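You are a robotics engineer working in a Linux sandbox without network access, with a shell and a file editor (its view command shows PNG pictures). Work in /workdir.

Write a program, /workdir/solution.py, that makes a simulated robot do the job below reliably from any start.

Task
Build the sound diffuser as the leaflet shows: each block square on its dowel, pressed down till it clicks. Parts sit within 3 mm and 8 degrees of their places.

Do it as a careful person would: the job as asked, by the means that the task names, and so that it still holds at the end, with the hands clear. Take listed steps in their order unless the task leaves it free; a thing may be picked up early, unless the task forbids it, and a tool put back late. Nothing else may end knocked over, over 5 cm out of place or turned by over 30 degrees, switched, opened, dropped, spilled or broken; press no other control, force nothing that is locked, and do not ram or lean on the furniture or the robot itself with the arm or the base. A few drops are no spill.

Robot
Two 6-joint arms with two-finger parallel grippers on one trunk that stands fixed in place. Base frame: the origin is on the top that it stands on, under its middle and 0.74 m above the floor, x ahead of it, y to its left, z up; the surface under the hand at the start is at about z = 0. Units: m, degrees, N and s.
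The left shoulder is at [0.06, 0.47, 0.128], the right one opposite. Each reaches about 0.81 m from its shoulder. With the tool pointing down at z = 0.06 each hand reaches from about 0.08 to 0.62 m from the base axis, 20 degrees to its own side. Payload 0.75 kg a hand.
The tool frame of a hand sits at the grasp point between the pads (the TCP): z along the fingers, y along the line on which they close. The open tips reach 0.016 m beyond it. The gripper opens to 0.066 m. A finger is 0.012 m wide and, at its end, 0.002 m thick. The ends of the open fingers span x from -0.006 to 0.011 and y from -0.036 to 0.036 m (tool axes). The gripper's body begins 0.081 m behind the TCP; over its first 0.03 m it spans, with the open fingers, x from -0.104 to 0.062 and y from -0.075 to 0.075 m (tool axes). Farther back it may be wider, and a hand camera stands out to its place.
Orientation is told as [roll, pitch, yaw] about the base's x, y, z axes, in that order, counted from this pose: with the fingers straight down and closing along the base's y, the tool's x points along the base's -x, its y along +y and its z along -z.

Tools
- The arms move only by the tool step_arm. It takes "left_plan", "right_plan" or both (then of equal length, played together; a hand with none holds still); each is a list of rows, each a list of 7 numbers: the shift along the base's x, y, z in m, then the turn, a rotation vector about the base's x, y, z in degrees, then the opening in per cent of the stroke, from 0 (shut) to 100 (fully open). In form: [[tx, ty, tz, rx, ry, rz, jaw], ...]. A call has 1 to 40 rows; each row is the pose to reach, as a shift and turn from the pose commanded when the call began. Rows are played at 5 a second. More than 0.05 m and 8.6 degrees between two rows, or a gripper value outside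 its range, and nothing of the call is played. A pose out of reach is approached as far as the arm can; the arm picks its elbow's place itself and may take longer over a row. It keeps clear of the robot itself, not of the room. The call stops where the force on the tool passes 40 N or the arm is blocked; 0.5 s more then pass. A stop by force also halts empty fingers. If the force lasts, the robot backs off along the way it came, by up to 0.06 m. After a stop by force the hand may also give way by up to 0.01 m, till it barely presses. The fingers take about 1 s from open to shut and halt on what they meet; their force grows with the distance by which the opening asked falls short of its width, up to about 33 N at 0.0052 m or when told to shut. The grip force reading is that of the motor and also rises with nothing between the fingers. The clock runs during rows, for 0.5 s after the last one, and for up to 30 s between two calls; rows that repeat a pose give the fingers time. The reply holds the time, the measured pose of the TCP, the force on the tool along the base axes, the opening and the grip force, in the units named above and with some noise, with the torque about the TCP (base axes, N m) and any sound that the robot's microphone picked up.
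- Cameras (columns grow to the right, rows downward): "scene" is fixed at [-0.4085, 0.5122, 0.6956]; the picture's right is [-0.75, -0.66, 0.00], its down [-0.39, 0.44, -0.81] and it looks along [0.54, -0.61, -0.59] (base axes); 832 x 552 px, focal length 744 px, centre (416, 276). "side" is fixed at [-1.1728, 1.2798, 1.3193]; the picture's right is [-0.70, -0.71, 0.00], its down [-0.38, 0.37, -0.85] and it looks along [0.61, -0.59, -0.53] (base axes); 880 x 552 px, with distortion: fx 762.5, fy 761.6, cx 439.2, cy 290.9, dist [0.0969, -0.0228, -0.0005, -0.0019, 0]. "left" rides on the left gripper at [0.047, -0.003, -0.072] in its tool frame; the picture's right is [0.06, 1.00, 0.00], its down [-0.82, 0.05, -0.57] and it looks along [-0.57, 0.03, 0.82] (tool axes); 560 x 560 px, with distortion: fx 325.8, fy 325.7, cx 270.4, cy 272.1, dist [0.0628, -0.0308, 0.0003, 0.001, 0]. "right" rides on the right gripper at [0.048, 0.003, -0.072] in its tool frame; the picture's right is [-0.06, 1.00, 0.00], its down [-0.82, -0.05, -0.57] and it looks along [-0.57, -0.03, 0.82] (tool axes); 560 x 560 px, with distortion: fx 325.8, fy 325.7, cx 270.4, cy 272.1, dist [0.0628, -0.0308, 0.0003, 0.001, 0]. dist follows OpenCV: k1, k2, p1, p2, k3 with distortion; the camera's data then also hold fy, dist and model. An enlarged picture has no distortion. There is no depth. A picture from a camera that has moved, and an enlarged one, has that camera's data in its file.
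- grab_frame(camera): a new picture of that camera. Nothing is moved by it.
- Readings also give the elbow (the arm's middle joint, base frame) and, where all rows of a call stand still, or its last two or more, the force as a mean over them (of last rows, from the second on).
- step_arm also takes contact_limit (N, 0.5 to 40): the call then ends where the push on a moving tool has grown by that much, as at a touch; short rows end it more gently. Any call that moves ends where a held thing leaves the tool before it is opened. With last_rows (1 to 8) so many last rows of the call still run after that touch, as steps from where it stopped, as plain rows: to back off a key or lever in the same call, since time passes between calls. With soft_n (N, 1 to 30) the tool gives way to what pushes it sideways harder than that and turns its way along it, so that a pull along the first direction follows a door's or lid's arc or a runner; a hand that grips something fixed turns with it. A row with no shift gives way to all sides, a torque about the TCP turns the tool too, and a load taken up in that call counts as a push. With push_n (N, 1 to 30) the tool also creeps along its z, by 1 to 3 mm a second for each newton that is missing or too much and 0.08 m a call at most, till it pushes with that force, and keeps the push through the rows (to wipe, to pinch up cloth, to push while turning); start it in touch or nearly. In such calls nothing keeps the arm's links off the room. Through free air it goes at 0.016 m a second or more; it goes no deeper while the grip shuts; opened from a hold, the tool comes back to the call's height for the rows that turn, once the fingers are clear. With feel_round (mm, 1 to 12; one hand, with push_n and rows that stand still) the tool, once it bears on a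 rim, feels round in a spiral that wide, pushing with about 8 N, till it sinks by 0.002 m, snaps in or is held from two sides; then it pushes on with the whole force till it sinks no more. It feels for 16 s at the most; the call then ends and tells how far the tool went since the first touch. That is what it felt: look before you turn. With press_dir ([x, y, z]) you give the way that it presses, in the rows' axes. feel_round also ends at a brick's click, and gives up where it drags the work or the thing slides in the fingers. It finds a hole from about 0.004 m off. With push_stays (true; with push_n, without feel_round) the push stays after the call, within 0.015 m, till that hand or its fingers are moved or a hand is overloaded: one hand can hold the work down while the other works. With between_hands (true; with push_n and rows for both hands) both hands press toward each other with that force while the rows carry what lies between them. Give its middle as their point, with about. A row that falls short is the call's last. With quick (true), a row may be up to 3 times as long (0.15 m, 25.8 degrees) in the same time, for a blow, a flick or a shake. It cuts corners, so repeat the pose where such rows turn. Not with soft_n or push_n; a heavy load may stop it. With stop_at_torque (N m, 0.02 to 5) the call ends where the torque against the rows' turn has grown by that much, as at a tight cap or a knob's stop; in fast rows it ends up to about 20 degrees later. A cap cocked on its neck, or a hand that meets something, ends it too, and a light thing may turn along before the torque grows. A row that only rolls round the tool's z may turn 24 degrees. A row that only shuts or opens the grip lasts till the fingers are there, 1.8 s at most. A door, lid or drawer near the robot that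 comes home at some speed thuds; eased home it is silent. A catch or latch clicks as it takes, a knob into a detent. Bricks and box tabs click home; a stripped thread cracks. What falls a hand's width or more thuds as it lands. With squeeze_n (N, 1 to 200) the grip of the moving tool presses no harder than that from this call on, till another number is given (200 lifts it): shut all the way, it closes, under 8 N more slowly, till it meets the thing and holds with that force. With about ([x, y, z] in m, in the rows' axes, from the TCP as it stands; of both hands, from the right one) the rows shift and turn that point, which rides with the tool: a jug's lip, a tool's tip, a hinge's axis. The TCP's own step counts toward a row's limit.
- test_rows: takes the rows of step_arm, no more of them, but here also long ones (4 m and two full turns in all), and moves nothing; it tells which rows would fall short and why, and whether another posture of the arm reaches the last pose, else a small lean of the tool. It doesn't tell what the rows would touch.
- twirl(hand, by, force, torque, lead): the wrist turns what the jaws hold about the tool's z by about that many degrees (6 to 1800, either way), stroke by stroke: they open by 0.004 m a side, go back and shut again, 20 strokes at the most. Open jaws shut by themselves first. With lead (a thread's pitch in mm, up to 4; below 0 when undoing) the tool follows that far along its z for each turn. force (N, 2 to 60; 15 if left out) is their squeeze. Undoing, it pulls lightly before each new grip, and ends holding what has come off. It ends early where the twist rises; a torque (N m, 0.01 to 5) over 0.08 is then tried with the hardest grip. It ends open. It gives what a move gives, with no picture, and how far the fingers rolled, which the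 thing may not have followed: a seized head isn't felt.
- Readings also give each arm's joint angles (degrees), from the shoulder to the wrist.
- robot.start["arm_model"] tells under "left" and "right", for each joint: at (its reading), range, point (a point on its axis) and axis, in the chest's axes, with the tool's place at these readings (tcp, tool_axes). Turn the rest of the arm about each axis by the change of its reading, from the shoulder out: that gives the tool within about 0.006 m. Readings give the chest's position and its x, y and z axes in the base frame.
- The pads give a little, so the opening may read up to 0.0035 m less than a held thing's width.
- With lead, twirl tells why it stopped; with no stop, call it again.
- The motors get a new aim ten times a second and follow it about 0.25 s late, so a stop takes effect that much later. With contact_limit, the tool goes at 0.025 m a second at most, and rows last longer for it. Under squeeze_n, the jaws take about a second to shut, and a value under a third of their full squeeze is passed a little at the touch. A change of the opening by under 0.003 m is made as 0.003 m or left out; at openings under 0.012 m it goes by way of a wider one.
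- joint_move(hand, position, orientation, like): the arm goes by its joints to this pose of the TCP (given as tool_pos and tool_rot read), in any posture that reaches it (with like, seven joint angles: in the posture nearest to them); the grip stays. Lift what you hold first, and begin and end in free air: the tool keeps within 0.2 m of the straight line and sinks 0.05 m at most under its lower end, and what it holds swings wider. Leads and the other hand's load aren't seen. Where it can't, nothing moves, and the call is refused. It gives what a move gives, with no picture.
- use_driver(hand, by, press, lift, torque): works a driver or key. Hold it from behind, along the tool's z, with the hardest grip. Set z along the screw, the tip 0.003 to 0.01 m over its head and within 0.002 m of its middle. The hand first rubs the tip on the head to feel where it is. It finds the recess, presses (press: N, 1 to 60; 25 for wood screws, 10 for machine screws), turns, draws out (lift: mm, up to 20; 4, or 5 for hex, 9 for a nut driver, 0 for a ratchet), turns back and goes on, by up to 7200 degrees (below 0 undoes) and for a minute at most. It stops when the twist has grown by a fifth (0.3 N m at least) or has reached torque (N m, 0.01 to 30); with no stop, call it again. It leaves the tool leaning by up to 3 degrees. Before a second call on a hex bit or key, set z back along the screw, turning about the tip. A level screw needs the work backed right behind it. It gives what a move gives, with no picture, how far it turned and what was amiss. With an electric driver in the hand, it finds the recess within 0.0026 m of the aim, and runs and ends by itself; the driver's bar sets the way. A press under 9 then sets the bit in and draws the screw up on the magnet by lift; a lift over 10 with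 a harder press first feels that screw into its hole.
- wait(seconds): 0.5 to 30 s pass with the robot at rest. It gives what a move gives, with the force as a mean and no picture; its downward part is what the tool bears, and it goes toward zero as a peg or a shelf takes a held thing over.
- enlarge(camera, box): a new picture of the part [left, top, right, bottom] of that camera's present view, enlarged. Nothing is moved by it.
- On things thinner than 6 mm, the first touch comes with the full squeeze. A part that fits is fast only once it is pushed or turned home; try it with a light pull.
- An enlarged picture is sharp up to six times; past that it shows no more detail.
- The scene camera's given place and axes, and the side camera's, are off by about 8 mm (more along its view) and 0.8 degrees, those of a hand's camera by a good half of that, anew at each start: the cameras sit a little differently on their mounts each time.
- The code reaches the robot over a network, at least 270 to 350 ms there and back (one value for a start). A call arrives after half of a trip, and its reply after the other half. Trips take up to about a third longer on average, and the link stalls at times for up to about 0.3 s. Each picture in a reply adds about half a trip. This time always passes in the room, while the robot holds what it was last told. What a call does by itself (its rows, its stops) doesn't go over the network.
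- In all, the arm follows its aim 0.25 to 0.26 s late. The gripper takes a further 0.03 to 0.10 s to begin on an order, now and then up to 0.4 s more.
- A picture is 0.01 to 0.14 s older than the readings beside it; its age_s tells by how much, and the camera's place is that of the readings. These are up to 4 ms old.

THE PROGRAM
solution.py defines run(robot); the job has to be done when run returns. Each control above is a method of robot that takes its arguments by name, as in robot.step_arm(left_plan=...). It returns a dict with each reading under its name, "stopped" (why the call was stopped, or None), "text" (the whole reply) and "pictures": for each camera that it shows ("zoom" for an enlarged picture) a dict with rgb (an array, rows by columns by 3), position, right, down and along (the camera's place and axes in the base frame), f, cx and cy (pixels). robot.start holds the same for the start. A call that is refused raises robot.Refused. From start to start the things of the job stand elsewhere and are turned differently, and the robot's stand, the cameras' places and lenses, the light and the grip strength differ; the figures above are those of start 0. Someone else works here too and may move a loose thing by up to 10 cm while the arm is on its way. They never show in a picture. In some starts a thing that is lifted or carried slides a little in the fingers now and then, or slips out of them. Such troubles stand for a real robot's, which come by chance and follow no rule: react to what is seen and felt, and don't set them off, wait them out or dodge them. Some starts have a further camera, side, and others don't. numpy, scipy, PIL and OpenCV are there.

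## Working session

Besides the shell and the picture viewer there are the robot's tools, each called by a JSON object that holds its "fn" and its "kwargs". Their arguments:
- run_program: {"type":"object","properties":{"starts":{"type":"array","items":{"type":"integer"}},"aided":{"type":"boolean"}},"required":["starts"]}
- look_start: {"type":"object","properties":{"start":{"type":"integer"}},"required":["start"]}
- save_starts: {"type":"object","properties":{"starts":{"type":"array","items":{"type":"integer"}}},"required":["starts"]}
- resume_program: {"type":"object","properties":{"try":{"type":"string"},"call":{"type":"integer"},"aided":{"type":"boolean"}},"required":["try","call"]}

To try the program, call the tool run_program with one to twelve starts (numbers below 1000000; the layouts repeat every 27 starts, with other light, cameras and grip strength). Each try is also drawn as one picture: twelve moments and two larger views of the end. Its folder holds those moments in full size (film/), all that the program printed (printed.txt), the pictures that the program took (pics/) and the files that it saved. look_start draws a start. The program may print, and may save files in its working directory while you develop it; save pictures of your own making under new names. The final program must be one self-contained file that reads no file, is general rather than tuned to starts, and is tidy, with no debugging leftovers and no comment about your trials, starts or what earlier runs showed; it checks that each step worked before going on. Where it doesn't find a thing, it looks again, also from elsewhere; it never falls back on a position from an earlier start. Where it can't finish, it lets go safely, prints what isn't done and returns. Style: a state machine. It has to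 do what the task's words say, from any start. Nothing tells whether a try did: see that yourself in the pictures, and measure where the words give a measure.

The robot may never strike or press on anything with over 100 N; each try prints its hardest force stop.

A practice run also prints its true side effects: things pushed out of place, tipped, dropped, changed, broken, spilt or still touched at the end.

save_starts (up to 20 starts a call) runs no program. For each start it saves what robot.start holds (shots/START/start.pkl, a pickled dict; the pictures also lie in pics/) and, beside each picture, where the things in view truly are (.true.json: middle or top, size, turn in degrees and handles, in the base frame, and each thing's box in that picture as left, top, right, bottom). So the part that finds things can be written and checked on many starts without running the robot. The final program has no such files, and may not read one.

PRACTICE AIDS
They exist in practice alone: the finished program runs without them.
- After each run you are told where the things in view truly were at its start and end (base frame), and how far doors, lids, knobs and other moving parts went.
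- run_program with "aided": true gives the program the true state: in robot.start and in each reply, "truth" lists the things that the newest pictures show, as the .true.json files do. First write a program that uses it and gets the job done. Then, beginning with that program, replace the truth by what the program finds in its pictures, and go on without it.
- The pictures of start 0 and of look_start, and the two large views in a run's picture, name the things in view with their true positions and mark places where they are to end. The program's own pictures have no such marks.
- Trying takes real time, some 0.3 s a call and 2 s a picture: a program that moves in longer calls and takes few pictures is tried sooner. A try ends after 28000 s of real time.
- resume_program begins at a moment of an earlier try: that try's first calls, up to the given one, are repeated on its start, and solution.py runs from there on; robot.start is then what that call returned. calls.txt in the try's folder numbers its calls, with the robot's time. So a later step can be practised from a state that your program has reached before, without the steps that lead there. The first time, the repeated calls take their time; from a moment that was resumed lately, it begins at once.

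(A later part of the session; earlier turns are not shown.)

```bash
cd /workdir/dev; cat src/a_base.py src/b_vision.py
```

```text
"""Builds the sound diffuser: twenty blocks, each pressed on to its dowel in the leaflet's order.

Each arm first calibrates its joints and its camera on the board, then the table is surveyed. A block
that lies on its side is stood up on a free spot, hole down, taken again from above, lined up with its
dowel by eye and pressed till it clicks. Lengths are in metres, angles in radians, poses are 4 x 4.
"""
import contextlib
import functools
import itertools
from collections import Counter, namedtuple

import cv2
import numpy as np
from scipy.ndimage import distance_transform_edt, map_coordinates
from scipy.optimize import least_squares
from scipy.sparse.csgraph import dijkstra
from scipy.spatial.transform import Rotation

# ---------------------------------------------------------------------------------------- the kit

DEG = np.pi / 180
WIDTH = 0.038
HOLE = 0.009
LENGTH = {"cream": 0.03, "yellow": 0.05, "red": 0.07, "teal": 0.09, "brown": 0.11}  # in the order of the steps
LEAFLET = (("red", "cream", "teal", "yellow", "brown"),  # "from above", with the hangers at the top
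           ("teal", "brown", "red", "cream", "yellow"),
           ("cream", "yellow", "teal", "brown", "red"),
           ("brown", "red", "cream", "yellow", "teal"))
SLOTS = list(itertools.product(range(4), range(5)))
PITCH = 0.04
FIRST_ROW = 0.052                           # the board's frame: middle of its face, y toward the hangers
SLAB = np.array([0.11, 0.098, 0.011])       # half sizes
FACE_Z = 0.027
DOWEL_HEIGHT = 0.013
DOWEL_RADIUS, DOWEL_TIP = 0.004, 0.00275    # of the shank and of the chamfered tip
HANGER = np.array([0.009, 0.021, 0.001])    # half sizes
HANGER_AT = (0.07, 0.099)

# --------------------------------------------------------------------------------------- geometry

X, Y, Z = np.eye(3)
CORNERS = np.array(list(itertools.product((-1, 1), repeat=3)), float)
LATTICE = np.array([point for point in itertools.product(np.linspace(-1, 1, 5), repeat=3) if max(map(abs, point)) == 1])
FACES = LATTICE[(abs(LATTICE) == 1).sum(1) == 1]        # nine points on each face of a cube


def rx(a):
    c, s = np.cos(a), np.sin(a)
    return np.array([[1, 0, 0], [0, c, -s], [0, s, c]])


def ry(a):
    c, s = np.cos(a), np.sin(a)
    return np.array([[c, 0, s], [0, 1, 0], [-s, 0, c]])


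def rz(a):
    c, s = np.cos(a), np.sin(a)
    return np.array([[c, -s, 0], [s, c, 0], [0, 0, 1]])


def frame(rotation=np.eye(3), place=(0, 0, 0)):
    pose = np.eye(4)
    pose[:3, :3] = rotation
    pose[:3, 3] = place
    return pose


def shift(x=0.0, y=0.0, z=0.0):
    return frame(place=(x, y, z))


def inverse(pose):
    return frame(pose[:3, :3].T, -pose[:3, :3].T @ pose[:3, 3])


def apply(pose, points):
    return np.asarray(points) @ pose[:3, :3].T + pose[:3, 3]


def difference(pose, origin):
    """The turn and the shift, in base axes, that lead from origin to pose."""
    turn = cv2.Rodrigues(pose[:3, :3] @ origin[:3, :3].T)[0].ravel()
    return np.concatenate([turn, pose[:3, 3] - origin[:3, 3]])


def displaced(pose, step):
    """The pose after a turn about its own origin and a shift; undoes difference()."""
    step = np.asarray(step, float)
    return frame(cv2.Rodrigues(step[:3])[0] @ pose[:3, :3], pose[:3, 3] + step[3:])


def distance(a, b):
    return float(np.linalg.norm(a[:3, 3] - b[:3, 3]))


def angle(a, b):
    return float(np.linalg.norm(difference(a, b)[:3]))


def heading(vector):
    return float(np.arctan2(vector[1], vector[0]))


def slot_pose(slot):
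    """The foot of a dowel in the board's frame."""
    return shift(PITCH * (slot[1] - 2), FIRST_ROW - PITCH * slot[0])


def seat_pose(colour, slot):
    """The middle of a block that is pressed home, in the board's frame."""
    return slot_pose(slot) @ shift(z=LENGTH[colour] / 2)


# ------------------------------------------------------------------------------------- kinematics

SHOULDER = {"left": np.array([0.06, 0.47, 0.128]), "right": np.array([0.06, -0.47, 0.128])}
OUTWARD = {"left": 1, "right": -1}
MIRROR = {"left": np.array([-1, 1, 1, -1, 1, -1]), "right": np.ones(6)}
UPPER_ARM, ELBOW_BEND, FOREARM, HAND = 0.30585, 11.227 * DEG, 0.3, 0.1997
DOWN = np.diag([-1.0, 1.0, -1.0])
WRIST_TO_TOOL = np.array([[0.0, 0, 1], [0, 1, 0], [-1, 0, 0]])
JOINT_LOW = np.array([-170, -98, 22, -168, 18, -168]) * DEG     # clear of the stops and the singular postures
JOINT_HIGH = np.array([170, 64, 165, 168, 120, 168]) * DEG
STROKE = 0.066
TIP = 0.016                                                     # of the fingers, beyond the tool's origin


def tool_axes(yaw, lean=0.0, roll=0.0):
    """Fingers down, leaning toward the heading yaw, with the camera on the side that they lean away from."""
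    return rz(yaw) @ ry(-lean) @ rx(roll) @ DOWN


def linkage(side, q):
    """The elbow, the wrist and the tool's pose at these joint angles."""
    base = rz(q[0])
    elbow = SHOULDER[side] + base @ ry(q[1] + ELBOW_BEND)[:, 2] * UPPER_ARM
    forearm = base @ ry(q[1] + q[2] - np.pi / 2)
    wrist = elbow + forearm[:, 0] * FOREARM
    hand = forearm @ rx(q[3]) @ ry(q[4]) @ rx(q[5])
    return elbow, wrist, frame(hand @ WRIST_TO_TOOL, wrist + hand[:, 0] * HAND)


def forward(side, q):
    return linkage(side, q)[2]


def solve(side, pose):
    """Joint angles for a tool pose, elbow up; a wrist out of reach gives the stretched arm."""
    hand = pose[:3, :3] @ WRIST_TO_TOOL.T
    wrist = pose[:3, 3] - hand[:, 0] * HAND - SHOULDER[side]
    span = min(max(float(wrist @ wrist), 0.01) ** 0.5, UPPER_ARM + FOREARM - 1e-6)
    at_shoulder = np.arccos((UPPER_ARM ** 2 + span ** 2 - FOREARM ** 2) / (2 * UPPER_ARM * span))
    at_elbow = np.arccos((UPPER_ARM ** 2 + FOREARM ** 2 - span ** 2) / (2 * UPPER_ARM * FOREARM))
    q0 = heading(wrist)
    q1 = np.arctan2(np.hypot(wrist[0], wrist[1]), wrist[2]) - at_shoulder - ELBOW_BEND
    q2 = ELBOW_BEND + np.pi - at_elbow
    rest = (rz(q0) @ ry(q1 + q2 - np.pi / 2)).T @ hand
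    return np.array([q0, q1, q2, np.arctan2(rest[1, 0], -rest[2, 0]), np.arccos(min(max(rest[0, 0], -1), 1)),
                     np.arctan2(rest[0, 1], rest[0, 2])])


def reach(side, pose, margin=0.0):
    """Joint angles for a pose that the arm takes with ease, or None."""
    q = solve(side, pose)
    return q if (q > JOINT_LOW + margin).all() and (q < JOINT_HIGH - margin).all() else None


def jacobian(side, q, point=(0, 0, 0)):
    """Turn and shift of a point of the tool for each joint."""
    at = shift(*point)
    pose = forward(side, q) @ at
    return np.array([difference(forward(side, q + 1e-4 * e) @ at, pose) for e in np.eye(6)]).T / 1e-4


def weight_torque(q):
    """What the arm's own weight asks of each joint, in N m."""
    forearm = ry(q[1] + q[2] - np.pi / 2)
    pitch = forearm @ rx(q[3]) @ ry(q[4])
    hand = pitch @ rx(q[5]) @ [0.09, 0, 0.015]
    wrist = 8.83 * np.array([-hand[1], hand[0], 0])
    elbow = wrist[1] + 4.15 * forearm[0, 0]
    shoulder = elbow + 22.4 * UPPER_ARM * np.sin(q[1] + ELBOW_BEND)
    return np.array([0, shoulder, elbow, wrist @ forearm[:, 0], wrist @ pitch[:, 1], wrist @ pitch[:, 0]])


# ----------------------------------------------------------------------------------------- vision

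FINGER = np.array([(x, y, z) for z, xs, ys in ((0.016, (-0.006, 0.011), (0, 0.003)),     # on +y, from its pad outward
                                               (-0.01, (-0.014, 0.018), (0.001, 0.012)),
                                               (-0.045, (-0.026, 0.032), (0.003, 0.025)),
                                               (-0.06, (-0.027, 0.032), (0.004, 0.025))) for x in xs for y in ys])


class Box:
    """A rigid box: the pose of its middle, its half sizes and the name of its colour."""

    def __init__(self, colour, pose, half):
        self.colour, self.pose, self.half = colour, pose, np.asarray(half, float)

    def corners(self):
        return apply(self.pose, CORNERS * self.half)

    def moved(self, motion):
        return Box(self.colour, motion @ self.pose, self.half)


class Block(Box):
    """A block; its z runs along its length, and hole is the evidence that the hole is in the -z end."""

    def __init__(self, colour, pose):
        super().__init__(colour, pose, (WIDTH / 2, WIDTH / 2, LENGTH[colour] / 2))
        self.hole = 0.0
        self.failures = 0

    def add_evidence(self, hole):
        """Turns the frame over where the hole turns out to be in the other end; each turn takes more than the last."""
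        if self.hole + hole < 0:
            self.pose, self.hole = self.pose @ frame(rx(np.pi)), max(-hole - self.hole, 2 * self.hole)
        else:
            self.hole += hole


def colour_classes(rgb, table):
    """Masks by colour. table is the table's (log red / green, log blue / green, green) in the same light."""
    log = np.log(rgb + 4)
    a = log[..., 0] - log[..., 1] - table[0]
    b = log[..., 2] - log[..., 1] - table[1]
    bright = rgb[..., 1] / table[2]
    warm = (a > 0.13) & (a < 0.68)
    reddish = b > 0.31 - 1.12 * a
    glaring = rgb[..., 0] > 235
    wood = (warm & ~reddish | glaring & (a < 0.3)) & (b > -0.6) & (bright > 0.3)
    return {"table": (abs(a) < 0.11) & (b > -0.3) & (b < 0.1) & (bright < 1.9) & ~glaring,
            "teal": a < -0.2,
            "red": a > 0.68,
            "yellow": warm & (b < -0.5),
            "brown": warm & (a > 0.25) & (b > -0.5) & (reddish | (bright < 0.5)),
            "cream": wood,
            "pale": wood & (a < 0.295),     # only a cream block's upward faces differ from the board
            "wood": wood}


class View:
    """One picture of a hand's camera, with what the arm read when it was taken."""

    def __init__(self, picture, side, reading, gap, table):
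        self.rgb = np.array(picture["rgb"], np.uint8)
        self.focal = np.array([picture["f"], picture.get("fy", picture["f"])])
        self.centre = np.array([picture["cx"], picture["cy"]]) - 0.5
        self.dist = np.array(picture.get("dist", np.zeros(5)), float)
        self.size = np.array(self.rgb.shape[1::-1])
        self.side, self.reading, self.gap = side, reading, gap
        self.pose = self.tool = self.fingers = None
        smooth = cv2.GaussianBlur(np.float32(self.rgb), (0, 0), 0.9)
        log = np.log(smooth[::3, ::3] + 4).reshape(-1, 3)
        tone = np.column_stack([log[:, 0] - log[:, 1], log[:, 2] - log[:, 1], smooth[::3, ::3, 1].ravel()])
        green = (abs(tone[:, 0] - table[0]) < 0.1) & (abs(tone[:, 1] - table[1]) < 0.15) & (tone[:, 2] > 40)
        self.table = np.median(tone[green], axis=0) if green.sum() > 600 else table
        self.masks = colour_classes(smooth, self.table)

    def place(self, tool, mount):
        """Sets where the camera was, and masks the fingers."""
        self.tool, self.pose = tool, tool @ mount
        mask = np.zeros(self.rgb.shape[:2], np.uint8)
        for sign in (-1, 1):
            outline = self.project(apply(tool, (FINGER + Y * self.gap / 2) * [1, sign, 1]))
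            cv2.fillConvexPoly(mask, cv2.convexHull(outline.clip(-5000, 5000).astype(np.int32)), 1)
        self.fingers = cv2.dilate(mask, np.ones((13, 13), np.uint8)) > 0

    def project(self, points):
        local = (points - self.pose[:3, 3]) @ self.pose[:3, :3]
        depth = np.maximum(local[..., 2], 1e-4)
        x, y = local[..., 0] / depth, local[..., 1] / depth
        r = np.minimum(x * x + y * y, 2.5)
        k1, k2, p1, p2 = self.dist[:4]
        radial = 1 + r * (k1 + k2 * r)
        xy = np.clip(x * y, -2, 2)
        return np.stack([x * radial + 2 * p1 * xy + p2 * (r + 2 * np.minimum(x * x, 2.5)),
                         y * radial + 2 * p2 * xy + p1 * (r + 2 * np.minimum(y * y, 2.5))], -1) * self.focal + self.centre

    def pixels(self, points, behind_fingers=False):
        """Rows and columns of these points, and which of them the picture shows."""
        uv = self.project(points)
        shown = ((uv > 4) & (uv < self.size - 5)).all(-1)
        index = np.where(shown[..., None], uv + 0.5, 0).astype(int)
        index = index[..., 1], index[..., 0]
        return index, shown if behind_fingers else shown & ~self.fingers[index]

    def cells(self):
        """pixels() for each of the LEVELS above the grid."""
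        return (self.pixels(GRID.points(z)) for z in LEVELS)

    def sample(self, uv):
        return np.float32(cv2.remap(self.rgb, np.float32(uv), None, cv2.INTER_LINEAR, borderMode=cv2.BORDER_REPLICATE))

    def covered(self, boxes, margin):
        """The pixels of these boxes, grown by a margin."""
        mask = np.zeros(self.rgb.shape[:2], np.uint8)
        for box in boxes:
            points = apply(box.pose, LATTICE * (box.half + margin))
            local = apply(inverse(self.pose), points)
            points = points[np.hypot(local[:, 0], local[:, 1]) < 3 * local[:, 2]]
            if len(points):
                cv2.fillConvexPoly(mask, cv2.convexHull(self.project(points).astype(np.int32)), 1)
        return mask > 0

    def hidden(self, points, boxes):
        """Which points have one of these boxes between them and the camera."""
        hidden = np.zeros(len(points), bool)
        rays = points - self.pose[:3, 3]
        short = 1 - 0.003 / np.linalg.norm(rays, axis=1)
        for box in boxes:
            eye = (self.pose[:3, 3] - box.pose[:3, 3]) @ box.pose[:3, :3]
            local = rays @ box.pose[:3, :3] + 1e-12
            half = box.half + 0.0006
            low, high = (-half - eye) / local, (half - eye) / local
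            enter, leave = np.minimum(low, high).max(1), np.maximum(low, high).min(1)
            hidden |= (enter < leave) & (enter < short) & (leave > 0)
        return hidden


def box_edges(view, box):
    """Samples on the edges that face the camera: rows of point, direction, inner point, is it the outline."""
    eye = apply(inverse(box.pose), view.pose[:3, 3])
    rows = [np.zeros((0, 10))]
    for k, si, sj in itertools.product(range(3), (-1, 1), (-1, 1)):
        i, j = (k + 1) % 3, (k + 2) % 3
        faces = int(si * eye[i] > box.half[i]) + int(sj * eye[j] > box.half[j])
        if faces:
            ends = np.zeros((2, 3))
            ends[:, i], ends[:, j], ends[:, k] = si * box.half[i], sj * box.half[j], (-box.half[k], box.half[k])
            span = np.linalg.norm(np.diff(view.project(apply(box.pose, ends)), axis=0))
            count = int(np.clip(span / 10, 1, 40))
            points = ends[0] + (np.arange(count)[:, None] + 0.75) / (count + 0.5) * (ends[1] - ends[0])
            rows.append(np.column_stack([apply(box.pose, points), np.tile(box.pose[:3, k], (count, 1)),
                                         apply(box.pose, points * 0.99), np.full(count, faces == 1)]))
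    return np.vstack(rows)


def dowel_edges(view, tips):
    """The same rows for dowels: round their flat tips, and along their outlines."""
    ahead = (tips - view.pose[:3, 3]) * [1, 1, 0]
    ahead /= np.linalg.norm(ahead, axis=1, keepdims=True)
    chamfer = DOWEL_RADIUS - DOWEL_TIP

    def rows(turn, radius, depth, upright=False):
        out, middle = ahead @ rz(turn * DEG).T, tips - Z * depth
        return np.column_stack([middle + out * radius, np.cross(Z, out) * (not upright) + Z * upright, middle, np.ones(len(tips))])

    tip = [rows(turn, DOWEL_TIP, 0) for turn in range(0, 360, 45)]
    outline = ([rows(turn, DOWEL_RADIUS, depth, True) for turn in (-92, 92) for depth in (0.004, 0.009)]
               + [rows(turn, DOWEL_RADIUS, DOWEL_HEIGHT) for turn in (135, 180, 225)]
               + [rows(turn, DOWEL_RADIUS, chamfer) for turn in (-55, 55)])
    return [("tip", np.vstack(tip), None), ("dowel", np.vstack(outline), None)]


def find_edges(view, rows, colour, radius):
    """Searches across each sample for steps in colour: the normals, up to three places on each, their weights."""
    uv = view.project(rows[:, :3])
    along = view.project(rows[:, :3] + 1e-3 * rows[:, 3:6]) - uv
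    along /= np.linalg.norm(along, axis=1, keepdims=True) + 1e-12
    normal = along[:, ::-1] * [-1, 1]
    normal *= np.sign(((uv - view.project(rows[:, 6:9])) * normal).sum(1, keepdims=True))
    across = np.arange(-radius - 2.5, radius + 2.6, 0.5)
    strip = np.arange(-3, 4) if colour in view.masks else np.arange(-1, 2)
    grid = uv[:, None, None] + across[:, None, None] * normal[:, None, None] + strip[:, None] * along[:, None, None]
    profile = view.sample(grid.reshape(len(uv), -1, 2)).reshape(len(uv), len(across), len(strip), 3).mean(2)
    step = profile[:, 7:-3] - profile[:, 3:-7]
    strength = np.linalg.norm(step, axis=2)
    inside, outside = colour_classes(profile[:, :-10], view.table), colour_classes(profile[:, 10:], view.table)
    contrast = strength / (profile[:, 5:-5].mean(2) + 25)
    if colour in view.masks:
        own = inside[colour] | (profile[:, :-10].max(2) < 32) & ~inside["table"]
        alike = outside[colour] | (profile[:, 10:].max(2) < 32) & ~outside["table"]
        weight = np.clip((contrast - 0.05) / 0.2, 0, 1) * own * np.where(rows[:, 9:] > 0, np.where(outside[colour], 0.35, 1), alike)
    else:
        wood = inside["wood"] | inside["brown"]
        weight = np.clip((contrast - 0.04) / 0.15, 0, 1) * wood * np.where(step.sum(2) < 0, *((1, 0) if colour == "tip" else (0.5, 0.8)))
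    before, peak, after = strength[:, :-2], strength[:, 1:-1], strength[:, 2:]
    weight = weight[:, 1:-1] * ((peak >= before) & (peak > after))
    offset = across[6:-6] + np.clip(0.25 * (before - after) / np.minimum(before - 2 * peak + after, -1e-6), -0.5, 0.5)
    best = np.argsort(-weight, axis=1)[:, :3]
    places = np.take_along_axis(offset, best, 1) + (uv * normal).sum(1, keepdims=True)
    return normal, places, np.take_along_axis(weight, best, 1)


class Fit:
    """A rigid thing's pose, fitted to the edges in one view.

    parts are its boxes and dowels the tips of its bare dowels, both in its own frame; spread is how far
    (turn, shift) the guess may be off, along the tool's axes if the thing is held; radii are the search
    widths in pixels, and others may hide it.
    support is the share of the expected edges that were found, count their number.
    """

    def __init__(self, view, guess, parts, spread, radii, others=(), dowels=(), held=False):
        self.pose, self.support, self.count = guess, 0.0, 0.0
        axes = np.kron(np.eye(2), view.tool[:3, :3] if held else np.eye(3))
        prior = axes @ np.diag(spread ** -2) @ axes.T
        for radius in radii:
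            boxes = [part.moved(self.pose) for part in parts]
            groups = [(box.colour, box_edges(view, box), box) for box in boxes if box.colour != "brass"]
            groups += dowel_edges(view, apply(self.pose, dowels)) if len(dowels) else []
            found = []
            for colour, rows, owner in groups:
                rows = rows[view.pixels(rows[:, :3], held)[1]]
                if owner is None:
                    size = DOWEL_RADIUS * view.focal[0] / np.linalg.norm(rows[:, :3] - view.pose[:3, 3], axis=1)
                    rows = rows[size > (radius if colour == "tip" else max(radius, 6))]
                rows = rows[~view.hidden(rows[:, :3], [box for box in [*boxes, *others] if box is not owner])]
                if len(rows):
                    found.append((apply(inverse(self.pose), rows[:, :3]), *find_edges(view, rows, colour, radius)))
            if not found:
                return
            local, normal, places, weights = map(np.concatenate, zip(*found))
            for sigma in np.geomspace(radius / 1.5, max(0.7, radius / 6), 6):
                points = apply(self.pose, local)
                seen = (view.project(points + 1e-5 * np.eye(4, 3, -1)[:, None]) * normal).sum(2)
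                slope = (seen[1:] - seen[0]).T / 1e-5
                errors = places - seen[0][:, None]
                share = weights * np.exp(-0.5 * (errors / sigma) ** 2)
                total = share.sum(1)
                error = (share * errors).sum(1) / (total + 1e-12)
                trust = total / (total + 0.15) * weights.max(1) / sigma ** 2
                design = np.hstack([np.cross(points - self.pose[:3, 3], slope), slope])
                pull = design.T @ (trust * error) - prior @ difference(self.pose, guess)
                self.pose = displaced(self.pose, np.linalg.solve(design.T @ (design * trust[:, None]) + prior, pull))
            hit = ((abs(errors) < 1.0) & (weights > 0.1)).any(1)
            self.support, self.count = float(hit.mean()), int(hit.sum())


def fit_block(view, block, spread, radii, others=(), held=False):
    return Fit(view, block.pose, [Box(block.colour, np.eye(4), block.half)], spread, radii, others, held=held)


def spread(tilt, yaw, level, height):
    """Six standard deviations from degrees and millimetres."""
    return np.array([tilt * DEG, tilt * DEG, yaw * DEG, level / 1000, level / 1000, height / 1000])


class Board:
    """The dowel board and the blocks that are on it, by slot and in its own frame."""

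    def __init__(self, pose):
        self.pose = pose
        self.seated = {}

    def parts(self):
        hangers = [Box("brass", shift(sign * HANGER_AT[0], HANGER_AT[1], HANGER[2]), HANGER) for sign in (-1, 1)]
        return [Box("wood", shift(z=-SLAB[2]), SLAB), *hangers, *self.seated.values()]

    def boxes(self):
        return [part.moved(self.pose) for part in self.parts()]

    def open_slots(self, colour):
        return [slot for slot in SLOTS if LEAFLET[slot[0]][slot[1]] == colour and slot not in self.seated]

    def neighbours(self, slot):
        """The heights of the blocks round a slot, by their direction."""
        return {(column - slot[1], slot[0] - row): LENGTH[block.colour] for (row, column), block in self.seated.items()
                if max(abs(row - slot[0]), abs(column - slot[1])) == 1}

    def dowels(self):
        return np.array([slot_pose(slot)[:3, 3] + Z * DOWEL_HEIGHT for slot in SLOTS if slot not in self.seated])

    def fit(self, view, doubt, radii, others=(), guess=None):
        return Fit(view, self.pose if guess is None else guess, self.parts(), doubt, radii, others, self.dowels())

    def refit(self, view, others):
        """The best fit within a few millimetres of the board's last pose."""
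        level = frame(rz(heading(self.pose[:3, 0])), (*self.pose[:2, 3], FACE_Z))
        steps = [0 * X] + [rz(turn * DEG) @ X * 0.003 for turn in range(0, 360, 60)]
        fits = [self.fit(view, spread(0.3, 0.5, 2, 1), (8, 4, 2), others, shift(*step) @ level) for step in steps]
        if max(fit.support for fit in fits) < 0.55:
            fits.append(self.fit(view, spread(0.3, 3, 8, 1), (24, 12, 8, 4, 2), others, level))
        return max(fits, key=lambda fit: fit.count)

    def search(self, view, radius, turn, others=()):
        """The best fit within this radius and this turn of the board's last pose."""
        face = LATTICE[LATTICE[:, 2] == 1] * [1, 1, 0]
        rim = face[abs(face).max(1) == 1]
        marks = [("wood", "table", face * (SLAB - 0.006)), ("table", "wood", rim * (SLAB + 0.016))]
        marks += [(block.colour, "table", apply(block.pose, face[[6, 8, 16, 18]] * block.half + Z * block.half[2]))
                  for block in self.seated.values()]
        steps = np.arange(-radius, radius + 0.001, 0.01)
        places = np.array([(*(self.pose[:2, 3] + step), FACE_Z) for step in itertools.product(steps, steps)])
        best = []
        for yaw in heading(self.pose[:3, 0]) + np.arange(-turn, turn + DEG, 5 * DEG):
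            score = 0
            for colour, foil, points in marks:
                index, shown = view.pixels(places[:, None] + points @ rz(yaw).T)
                score = score + ((view.masks[colour][index] - 1.5 * view.masks[foil][index]) * shown).sum(1)
            best.append((score.max(), frame(rz(yaw), places[score.argmax()])))
        guesses = [guess for _, guess in sorted(best, key=lambda pair: -pair[0])[:4]]
        if turn > np.pi / 4:
            guesses = [guess @ frame(rz(k * np.pi / 2)) for guess in guesses[:2] for k in range(4)]
        fits = [self.fit(view, spread(4, 5, 15, 15), (24, 12, 6, 3, 3), others, guess) for guess in guesses]
        return max(fits, key=lambda fit: fit.count)


class Grid:
    """Square cells over the table; rows run along x, columns along y."""

    def __init__(self, cell, low=(-0.12, -0.76), high=(0.8, 0.8)):
        self.cell, self.low = cell, np.array(low)
        self.shape = tuple(int(n) for n in np.ceil((np.array(high) - low) / cell))

    def points(self, z=0.0):
        x, y = np.indices(self.shape) * self.cell + self.low[:, None, None]
        return np.stack([x, y, np.full(self.shape, z)], -1)

    def index(self, points):
        index = np.clip((points[..., :2] - self.low) / self.cell + 0.5, 0, np.array(self.shape) - 1).astype(int)
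        return index[..., 0], index[..., 1]

    def fill(self, image, points, value):
        """Paints the convex hull of these points."""
        cells = (points[:, 1::-1] - self.low[::-1]) / self.cell
        cv2.fillConvexPoly(image, cv2.convexHull((cells * 16).astype(np.int32)), value, shift=4)

    def rectangles(self, inner, outer, half, yaws, rim, count):
        """The best (score, place, yaw) of rectangles with inner inside and outer on a rim round them."""
        radius = int((np.hypot(*half) + rim) / self.cell) + 1
        cells = (np.indices((2 * radius + 1,) * 2).transpose(1, 2, 0) - radius) * self.cell
        scores = np.zeros((len(yaws), *self.shape), np.float32)
        for score, yaw in zip(scores, yaws):
            beyond = (abs(cells @ rz(yaw)[:2, :2]) - half).max(2)
            for image, kernel, share in ((inner, beyond < 0, 1.0), (outer, (beyond > 0) & (beyond < rim), 0.5)):
                score += cv2.filter2D(np.float32(image), -1, np.float32(kernel * share / kernel.sum()),
                                      borderType=cv2.BORDER_CONSTANT)
        best, results = scores.max(0), []
        for _ in range(count):
            row, column = np.unravel_index(np.argmax(best), self.shape)
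            results.append((float(best[row, column]), self.low + np.array([row, column]) * self.cell,
                            yaws[np.argmax(scores[:, row, column])]))
            cv2.circle(best, (int(column), int(row)), int(0.028 / self.cell), -9, -1)
        return results


GRID = Grid(0.004)
LEVELS = (0.004, 0.014, 0.026, 0.034, 0.046, 0.066, 0.086, 0.106)
```

```bash
cd /workdir/dev; cat src/c_arm.py; cat src/d_world.py | head -150
```

```text
# ---------------------------------------------------------------------------------------- the arms

SOFTNESS = np.array([0.29, 0.29, 0.25, 0.9, 0.9, 0.9]) * DEG            # a joint's give for each N m
SAG = SOFTNESS / 2                                                      # the same under the arm's own weight
FRICTION = np.array([0.33, 0.2, 0.42, 0.16, 0.16, 0.3]) * DEG           # how far a joint trails its aim
SHOULDER_FRICTION = 0.066 * DEG                                         # more for each N m
ROW_SHIFT, ROW_TURN = 0.04, 7 * DEG
OPEN, SHUT = 100, 0


class Trouble(Exception):
    """A step did not work; the job looks again and goes on from what it sees."""


class NoWay(Trouble):
    """An arm can't get somewhere; it hasn't moved."""


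def camera_pose(picture):
    axes = np.array([picture["right"], picture["down"], picture["along"]]).T
    return frame(Rotation.from_matrix(axes).as_matrix(), picture["position"])


def straight(side, start, end, step=ROW_SHIFT):
    """Joint angles along the straight line between two poses, a row apart."""
    change = difference(end, start)
    count = int(np.ceil(max(angle(end, start) / ROW_TURN, distance(end, start) / step, 1)))
    return [solve(side, displaced(start, change * (k + 1) / count)) for k in range(count)]


def swing(side, start, end):
    """Joint angles along the straight line between two postures, a row apart."""
    poses = [forward(side, start + (end - start) * share) for share in np.linspace(0, 1, 9)]
    rows = max(max(angle(a, b) / ROW_TURN, distance(a, b) / ROW_SHIFT) for a, b in zip(poses, poses[1:]))
    count = int(np.ceil(max(8 * rows, 1)))
    return [start + (end - start) * (k + 1) / count for k in range(count)]


class Arm:
    """One arm. Its poses are true ones: the calibration, the sag and the joints' friction are allowed for here."""

    def __init__(self, robot, side):
        self.robot, self.side = robot, side
        self.offsets = np.zeros(6)
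        self.jaw = OPEN
        self.clicked = False
        self.take(robot.start)
        self.command = self.aim(self.q)
        self.given_mount = self.mount = inverse(self.pose) @ camera_pose(robot.start["pictures"][side])

    @property
    def q(self):
        return self.reading + self.offsets

    @property
    def pose(self):
        return forward(self.side, self.q)

    def take(self, reply):
        axes = Rotation.from_euler("xyz", reply[f"{self.side}_tool_rot"], degrees=True).as_matrix() @ DOWN
        self.reading = solve(self.side, frame(axes, reply[f"{self.side}_tool_pos"]))
        self.gap = reply[f"{self.side}_finger_gap"]
        self.grip_force = reply[f"{self.side}_grasp_force"]
        self.reply = reply
        self.clicked |= any(line.startswith("heard") and ("snap" in line or "click" in line)
                            for line in reply.get("text", "").splitlines())

    def aim(self, q):
        """The pose to command so that the arm hangs at these joint angles."""
        return forward(self.side, q - self.offsets - SAG * weight_torque(q))

    def jump(self, q):
        """Goes by the robot's own joint move, which also makes the commanded pose known again."""
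        aim = self.aim(q)
        like = solve(self.side, aim) * MIRROR[self.side] / DEG
        orientation = Rotation.from_matrix(aim[:3, :3] @ DOWN).as_euler("xyz", degrees=True)
        self.take(self.robot.joint_move(hand=self.side, position=aim[:3, 3].tolist(), orientation=orientation.tolist(),
                                        like=np.insert(like, 2, 0).tolist()))
        self.command = aim
        if self.reply["stopped"]:
            self.command = self.aim(self.q)
            raise Trouble(self.reply["stopped"])

    def resync(self):
        """Makes the commanded pose known again, where the robot's joint move allows that."""
        with contextlib.suppress(self.robot.Refused):
            self.jump(self.q)

    def play(self, postures, **options):
        """Plays joint angles as rows; tells whether they ran to their end."""
        aims, last = [], self.command
        for q in postures:
            aim = self.aim(q)
            count = int(max(angle(aim, last) / (8.4 * DEG), distance(aim, last) / 0.049)) + 1
            aims += [displaced(last, difference(aim, last) * (k + 1) / count) for k in range(count)]
            last = aim
        while aims:
            steps = [difference(aim, self.command) for aim in aims[:40]]
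            steps = list(itertools.takewhile(lambda step: np.linalg.norm(step[:3]) < 160 * DEG, steps))
            aims = aims[len(steps):]
            rows = [[*step[3:].tolist(), *(step[:3] / DEG).tolist(), self.jaw] for step in steps]
            self.take(self.robot.step_arm(**{f"{self.side}_plan": rows}, **options))
            self.command = displaced(self.command, steps[-1])
            if self.reply["stopped"] or "out of reach" in self.reply["text"]:
                self.command = self.aim(self.q)
                return False
        return True

    def leads(self, path):
        """The path, with each joint aimed ahead by its friction."""
        last, sense, ahead = self.q, np.zeros(6), []
        for q in path:
            moves = abs(q - last) > 0.04 * DEG
            sense, last = np.where(moves, np.sign(q - last), sense), np.where(moves, q, last)
            ahead.append(q + sense * (FRICTION + np.eye(6)[1] * SHOULDER_FRICTION * abs(weight_torque(q)[1])))
        return ahead

    def follow(self, path, trim=0.0):
        """Goes along a path; where the robot won't, to keep clear of itself, the arm goes back the way it came."""
        start, ahead = self.q, self.leads(path)
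        if self.play([*ahead[:-1], ahead[-1] + trim, ahead[-1] + trim, path[-1]]):
            return
        if self.reply["stopped"]:
            raise Trouble(self.reply["stopped"])
        reached = np.argmin([np.linalg.norm(q - self.q) for q in path])
        self.play([*path[:reached][::-1], start, start])
        raise Trouble(f"the {self.side} arm would meet the robot's body")

    def line(self, pose, step=0.02):
        self.follow(straight(self.side, self.pose, pose, step))

    def settle(self, pose, tolerance, point=np.eye(4), tries=6):
        """Corrects till a point that rides with the tool is within the tolerance; returns what is left."""
        goal, trim = solve(self.side, pose), np.zeros(6)
        for attempt in range(tries + 1):
            miss = difference(self.pose @ point, pose @ point)
            error = float(np.linalg.norm(miss * [0.04, 0.04, 0.03, 1, 1, 0.4]))
            if error < tolerance or attempt == tries:
                return error
            self.follow([goal], trim)
            trim = np.clip(trim + 0.5 * (goal - self.q), -0.5 * DEG, 0.5 * DEG)

    def give(self, q, point):
        """How far the joints have to be aimed ahead for each newton with which a point of the tool presses down."""
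        return SOFTNESS * (jacobian(self.side, q, point[:3, 3])[3:].T @ -Z)

    def push(self, pose, point, force, first=0.0):
        """Presses a point that rides with the tool straight down at this pose, from a first force up to this one."""
        goal = solve(self.side, pose)
        give = self.give(goal, point)
        self.play([goal + give * load for load in (*np.arange(first + 2, force, 2), force, force)])

    def rub(self, start, end, point, force):
        """Goes from one pose to another while a point that rides with the tool presses down with this force."""
        path = straight(self.side, start, end, 0.005)
        if not self.play([lead + self.give(q, point) * force for q, lead in zip(path, self.leads(path))]):
            raise Trouble(self.reply["stopped"] or f"the {self.side} arm falls short")

    def grip(self, jaw):
        self.jaw = jaw
        self.take(self.robot.step_arm(**{f"{self.side}_plan": [[0, 0, 0, 0, 0, 0, jaw]] * 2}))

    def holds(self):
        return abs(self.gap - WIDTH) < 0.006 and self.grip_force > 5

    def view(self, table):
        picture = self.robot.grab_frame(camera=self.side)["pictures"][self.side]
        view = View(picture, self.side, self.reading, self.gap, table)
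        self.locate(view)
        return view

    def locate(self, view):
        view.place(forward(self.side, view.reading + self.offsets), self.mount)

    def looking(self, target, reach_of_eye, axes):
        """The tool pose with these axes that has the target this far from the camera and clear of the fingers."""
        return frame(axes, target - axes @ (self.mount[:3, 3] + ry(-22 * DEG)[:, 2] * reach_of_eye))


def calibrate(arms, board, sightings):
    """Fits the joints' offsets, the cameras' mounts and the board's place to (view, the board's pose in it) pairs."""
    sides = sorted({view.side for view, _ in sightings})
    doubt = np.concatenate([[1, 1, 1], *[[*np.full(6, 2 * DEG), *spread(0.5, 0.5, 4, 4)] for _ in sides]])

    def unpack(x):
        x = x * doubt
        settings = {side: (own[:6], displaced(arms[side].given_mount, own[6:]))
                    for side, own in zip(sides, x[3:].reshape(-1, 12))}
        return frame(rz(heading(board.pose[:3, 0]) + x[2]), (*(board.pose[:2, 3] + x[:2]), FACE_Z)), settings

    def residuals(x):
        pose, settings = unpack(x)
        errors = [difference(forward(view.side, view.reading + settings[view.side][0]) @ settings[view.side][1] @ seen, pose)
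                  for view, seen in sightings]
        return np.concatenate([(errors / spread(0.15, 0.1, 0.4, 0.5)).ravel(), x])

    result = least_squares(residuals, np.zeros(len(doubt)), loss="soft_l1", f_scale=2.0)
    board.pose, settings = unpack(result.x)
    for side in sides:
        arms[side].offsets, arms[side].mount = settings[side]
    for view, _ in sightings:
        arms[view.side].locate(view)
    return np.linalg.norm(result.fun[:6 * len(sightings)].reshape(-1, 6), axis=1)


# --------------------------------------------------------------------------------------- the table

TABLE_TONE = np.array([-0.09, -0.30, 85.0])     # a first guess; each picture refines it
LEAFLET_SLOPE = np.tan(60 * DEG)                # the leaflets face the robot and lean back
LINK_RADII = (0.025, 0.025, 0.03, 0.035)        # end of the upper arm, elbow, forearm, wrist
CLUTTER = 0.11                                  # the height of whatever can't be seen past
SURE = 0.68                                     # the share of its edges by which a block counts as found
VOXEL = 2 * GRID.cell
UNSEEN, FREE, OTHER = 0, 1, 2
LABELS = {colour: 3 + k for k, colour in enumerate(LENGTH)}


def body_points(xs, ys, zs, margin, spacing=0.02):
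    """Rows of point and margin on the surface of a box in the tool's frame."""
    axes = [np.linspace(low, high, int(np.ceil((high - low) / spacing)) + 1) for low, high in (xs, ys, zs)]
    return [(*point, margin) for point in itertools.product(*axes)
            if any(value in (axis[0], axis[-1]) for value, axis in zip(point, axes))]


BODY = np.array(body_points((-0.031, 0.031), (-0.076, 0.076), (-0.107, -0.079), 0.005, 0.03)     # rail
                + body_points((0.043, 0.065), (-0.01, 0.01), (-0.096, -0.075), 0.005, 0.025)     # camera
                + body_points((-0.108, -0.055), (-0.026, 0.026), (-0.15, -0.105), 0.005, 0.03)   # housing opposite
                + body_points((-0.035, 0.035), (-0.035, 0.035), (-0.17, -0.12), 0.008, 0.05))    # motor
FINGER_POINTS = np.vstack([np.linspace(a, b, count, endpoint=False).reshape(-1, 3) for a, b, count in
                           zip(FINGER.reshape(-1, 4, 3), FINGER.reshape(-1, 4, 3)[1:], (4, 4, 2))])


@functools.lru_cache(maxsize=64)
def hand_points(gap):
    """The gripper as rows of point and margin."""
    fingers = np.vstack([(FINGER_POINTS + Y * gap / 2) * [1, sign, 1] for sign in (-1, 1)])
    return np.vstack([np.column_stack([fingers, np.full(len(fingers), 0.001)]), BODY])


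def box_distances(points, boxes):
    """For each point the distance to the nearest box, below zero inside."""
    poses, halves = np.array([box.pose for box in boxes]), np.array([box.half for box in boxes])
    beyond = abs((points - poses[:, None, :3, 3]) @ poses[:, :3, :3]) - halves[:, None]
    return (np.sqrt((np.maximum(beyond, 0) ** 2).sum(2)) + np.minimum(beyond.max(2), 0)).min(0)


def resting(colour, place, yaw, lying):
    """A block on the table: upright, or on its side with its z toward the heading yaw."""
    axes = rz(yaw) @ (ry(np.pi / 2) if lying else np.eye(3))
    return Block(colour, frame(axes, (*place[:2], (WIDTH if lying else LENGTH[colour]) / 2)))


def showing(view, block, others):
    """How many of a block's surface samples the view should show, and the shares in its colour and the table's."""
    points = apply(block.pose, FACES * block.half)
    index, shown = view.pixels(points)
    shown &= ~view.hidden(points, [block, *others])
    count = max(int(shown.sum()), 1)
    return count, view.masks[block.colour][index][shown].sum() / count, view.masks["table"][index][shown].sum() / count


def nearer_end(camera, block):
    """Which end of a block faces a camera, and the angle that a hole there would take up, the narrow way."""
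    eye = apply(inverse(block.pose), camera[:3, 3])
    end = np.sign(eye[2])
    ray = eye - Z * end * block.half[2]
    return end, HOLE * end * ray[2] / (ray @ ray)


def hole_evidence(view, block, others):
    """Above zero where the view speaks for the hole being in the -z end, below zero for the +z end."""
    end, size = nearer_end(view.pose, block)
    size *= view.focal[0]
    turn = np.arange(12) * np.pi / 6
    ring = np.column_stack([np.cos(turn), np.sin(turn), 0 * turn])
    points = apply(block.pose, np.vstack([ring * 0.001, ring * 0.0025, ring * 0.01]) + Z * end * block.half[2])
    if size < 4 or not view.pixels(points)[1].all() or view.hidden(points, others).any():
        return 0.0
    light = view.sample(view.project(points)[None]).sum(2)[0] + 6
    ratio = np.percentile(light[:24], 35) / np.median(light[24:])
    return float(-end * np.clip((0.8 - ratio) / 0.15, -1, 1) * min(size / 10, 3))


def likely_poses(views, votes, places, half, tops_only):
    """Poses of a box near these places whose faces, or only its upward ones, gather the most votes from the views."""
    def tally(points):
        return sum(image[index] * shown for image, (index, shown) in zip(votes, (view.pixels(points) for view in views)))

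    scores = sum(tally(places + step) for step in CORNERS * 0.006)
    normals = np.trunc(FACES)
    surface = (normals + 1.7 * (FACES - normals)) * half
    random, poses = np.random.default_rng(0), []
    for _ in range(5):
        seed = places[scores.argmax()]
        scores[np.linalg.norm(places - seed, axis=1) < 0.04] = -np.inf
        turns, middles = Rotation.random(20, random), np.tile(seed, (20, 1))
        for size in (3, 1, 0.6, 0.35, 0.2, 0.1):
            parents = np.arange(800) % 20
            turns = Rotation.from_rotvec(random.normal(0, 0.4 * size, (800, 3))) * turns[parents]
            middles = middles[parents] + random.normal(0, 0.009 * min(size, 1), (800, 3))
            axes = turns.as_matrix().transpose(0, 2, 1)
            weights = np.maximum(axes[..., 2] @ (normals / half).T, 0) if tops_only else 1
            best = np.argsort(-(tally(surface @ axes + middles[:, None]) * weights).sum(1))[:20]
            turns, middles = turns[best], middles[best]
        poses += [frame(turns[k].as_matrix(), middles[k]) for k in (0, 4, 9, 19)]
    return poses


class World:
    """What is known of the table: the board, the loose blocks, and the heights of everything else."""

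    def __init__(self):
        self.board = Board(shift(0.3, 0, FACE_Z))           # where to look for it first
        self.blocks = []
        self.mapped = False
        self.tone = TABLE_TONE
        self.mishaps = {side: [] for side in SHOULDER}      # tool poses at which something went wrong
        x, y, _ = np.moveaxis(GRID.points(), -1, 0)
        self.chart(np.where((y < -0.555) | (x > 0.68), 1.0, np.clip((x - 0.46) * LEAFLET_SLOPE, CLUTTER, 0.3)))

    def chart(self, heights):
        """Takes a new map of heights, adds the robot's own post and bases, and measures the space round it all."""
        x, y, _ = np.moveaxis(GRID.points(), -1, 0)
        radius = np.hypot(np.maximum(x, 0), y)
        heights = np.where(radius < 0.06, (radius < 0.05) * (0.11 + 4 * np.clip(0.026 - x, 0, 1)), heights)
        radius = np.hypot(np.maximum(x - SHOULDER["left"][0], 0), abs(y) - SHOULDER["left"][1])
        bases = np.select([radius < 0.052, radius < 0.085, radius < 0.11], [0.3, 0.18, 0.145])
        self.heights = np.float32(np.where((radius < 0.135) & (heights < 1), bases, heights))
        solid = cv2.dilate(self.heights, np.ones((2, 2)), anchor=(0, 0))[::2, ::2, None] > np.arange(0.001, 0.5, VOXEL)
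        self.space = np.float32(np.where(solid, 0.5 - distance_transform_edt(solid), distance_transform_edt(~solid) - 0.5) * VOXEL)

    def boxes(self, without=None):
        return self.board.boxes() + [block for block in self.blocks if block is not without]

    def obstacles(self, without=None):
        dowels = [Box("wood", self.board.pose @ slot_pose(slot), (HOLE / 2, HOLE / 2, DOWEL_HEIGHT))
                  for slot in SLOTS if slot not in self.board.seated]
        return dowels + self.boxes(without)

    def room(self, points, boxes):
        """For each point the distance to the nearest of the mapped things and these boxes, below zero inside."""
        index = (points - [*(GRID.low + GRID.cell / 2), VOXEL / 2]) / VOXEL
        room = map_coordinates(self.space, index.T, order=1, mode="nearest")
        return np.minimum(room, box_distances(points, boxes)) if boxes else room

    def has_room(self, block, boxes):
        return self.room(apply(block.pose, LATTICE * block.half), boxes).min() > 0.008

    def covered_slots(self, block):
        """The slots that a loose block lies over."""
        points = apply(inverse(self.board.pose) @ block.pose, LATTICE * block.half)
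        return [slot for slot in SLOTS if (abs(points - slot_pose(slot)[:3, 3])[:, :2].max(1) < WIDTH / 2).any()]

    def clearances(self, side, q, points, boxes):
        """How far the arm's links in this posture, and these (point, margin) rows on its tool, stay from everything."""
```

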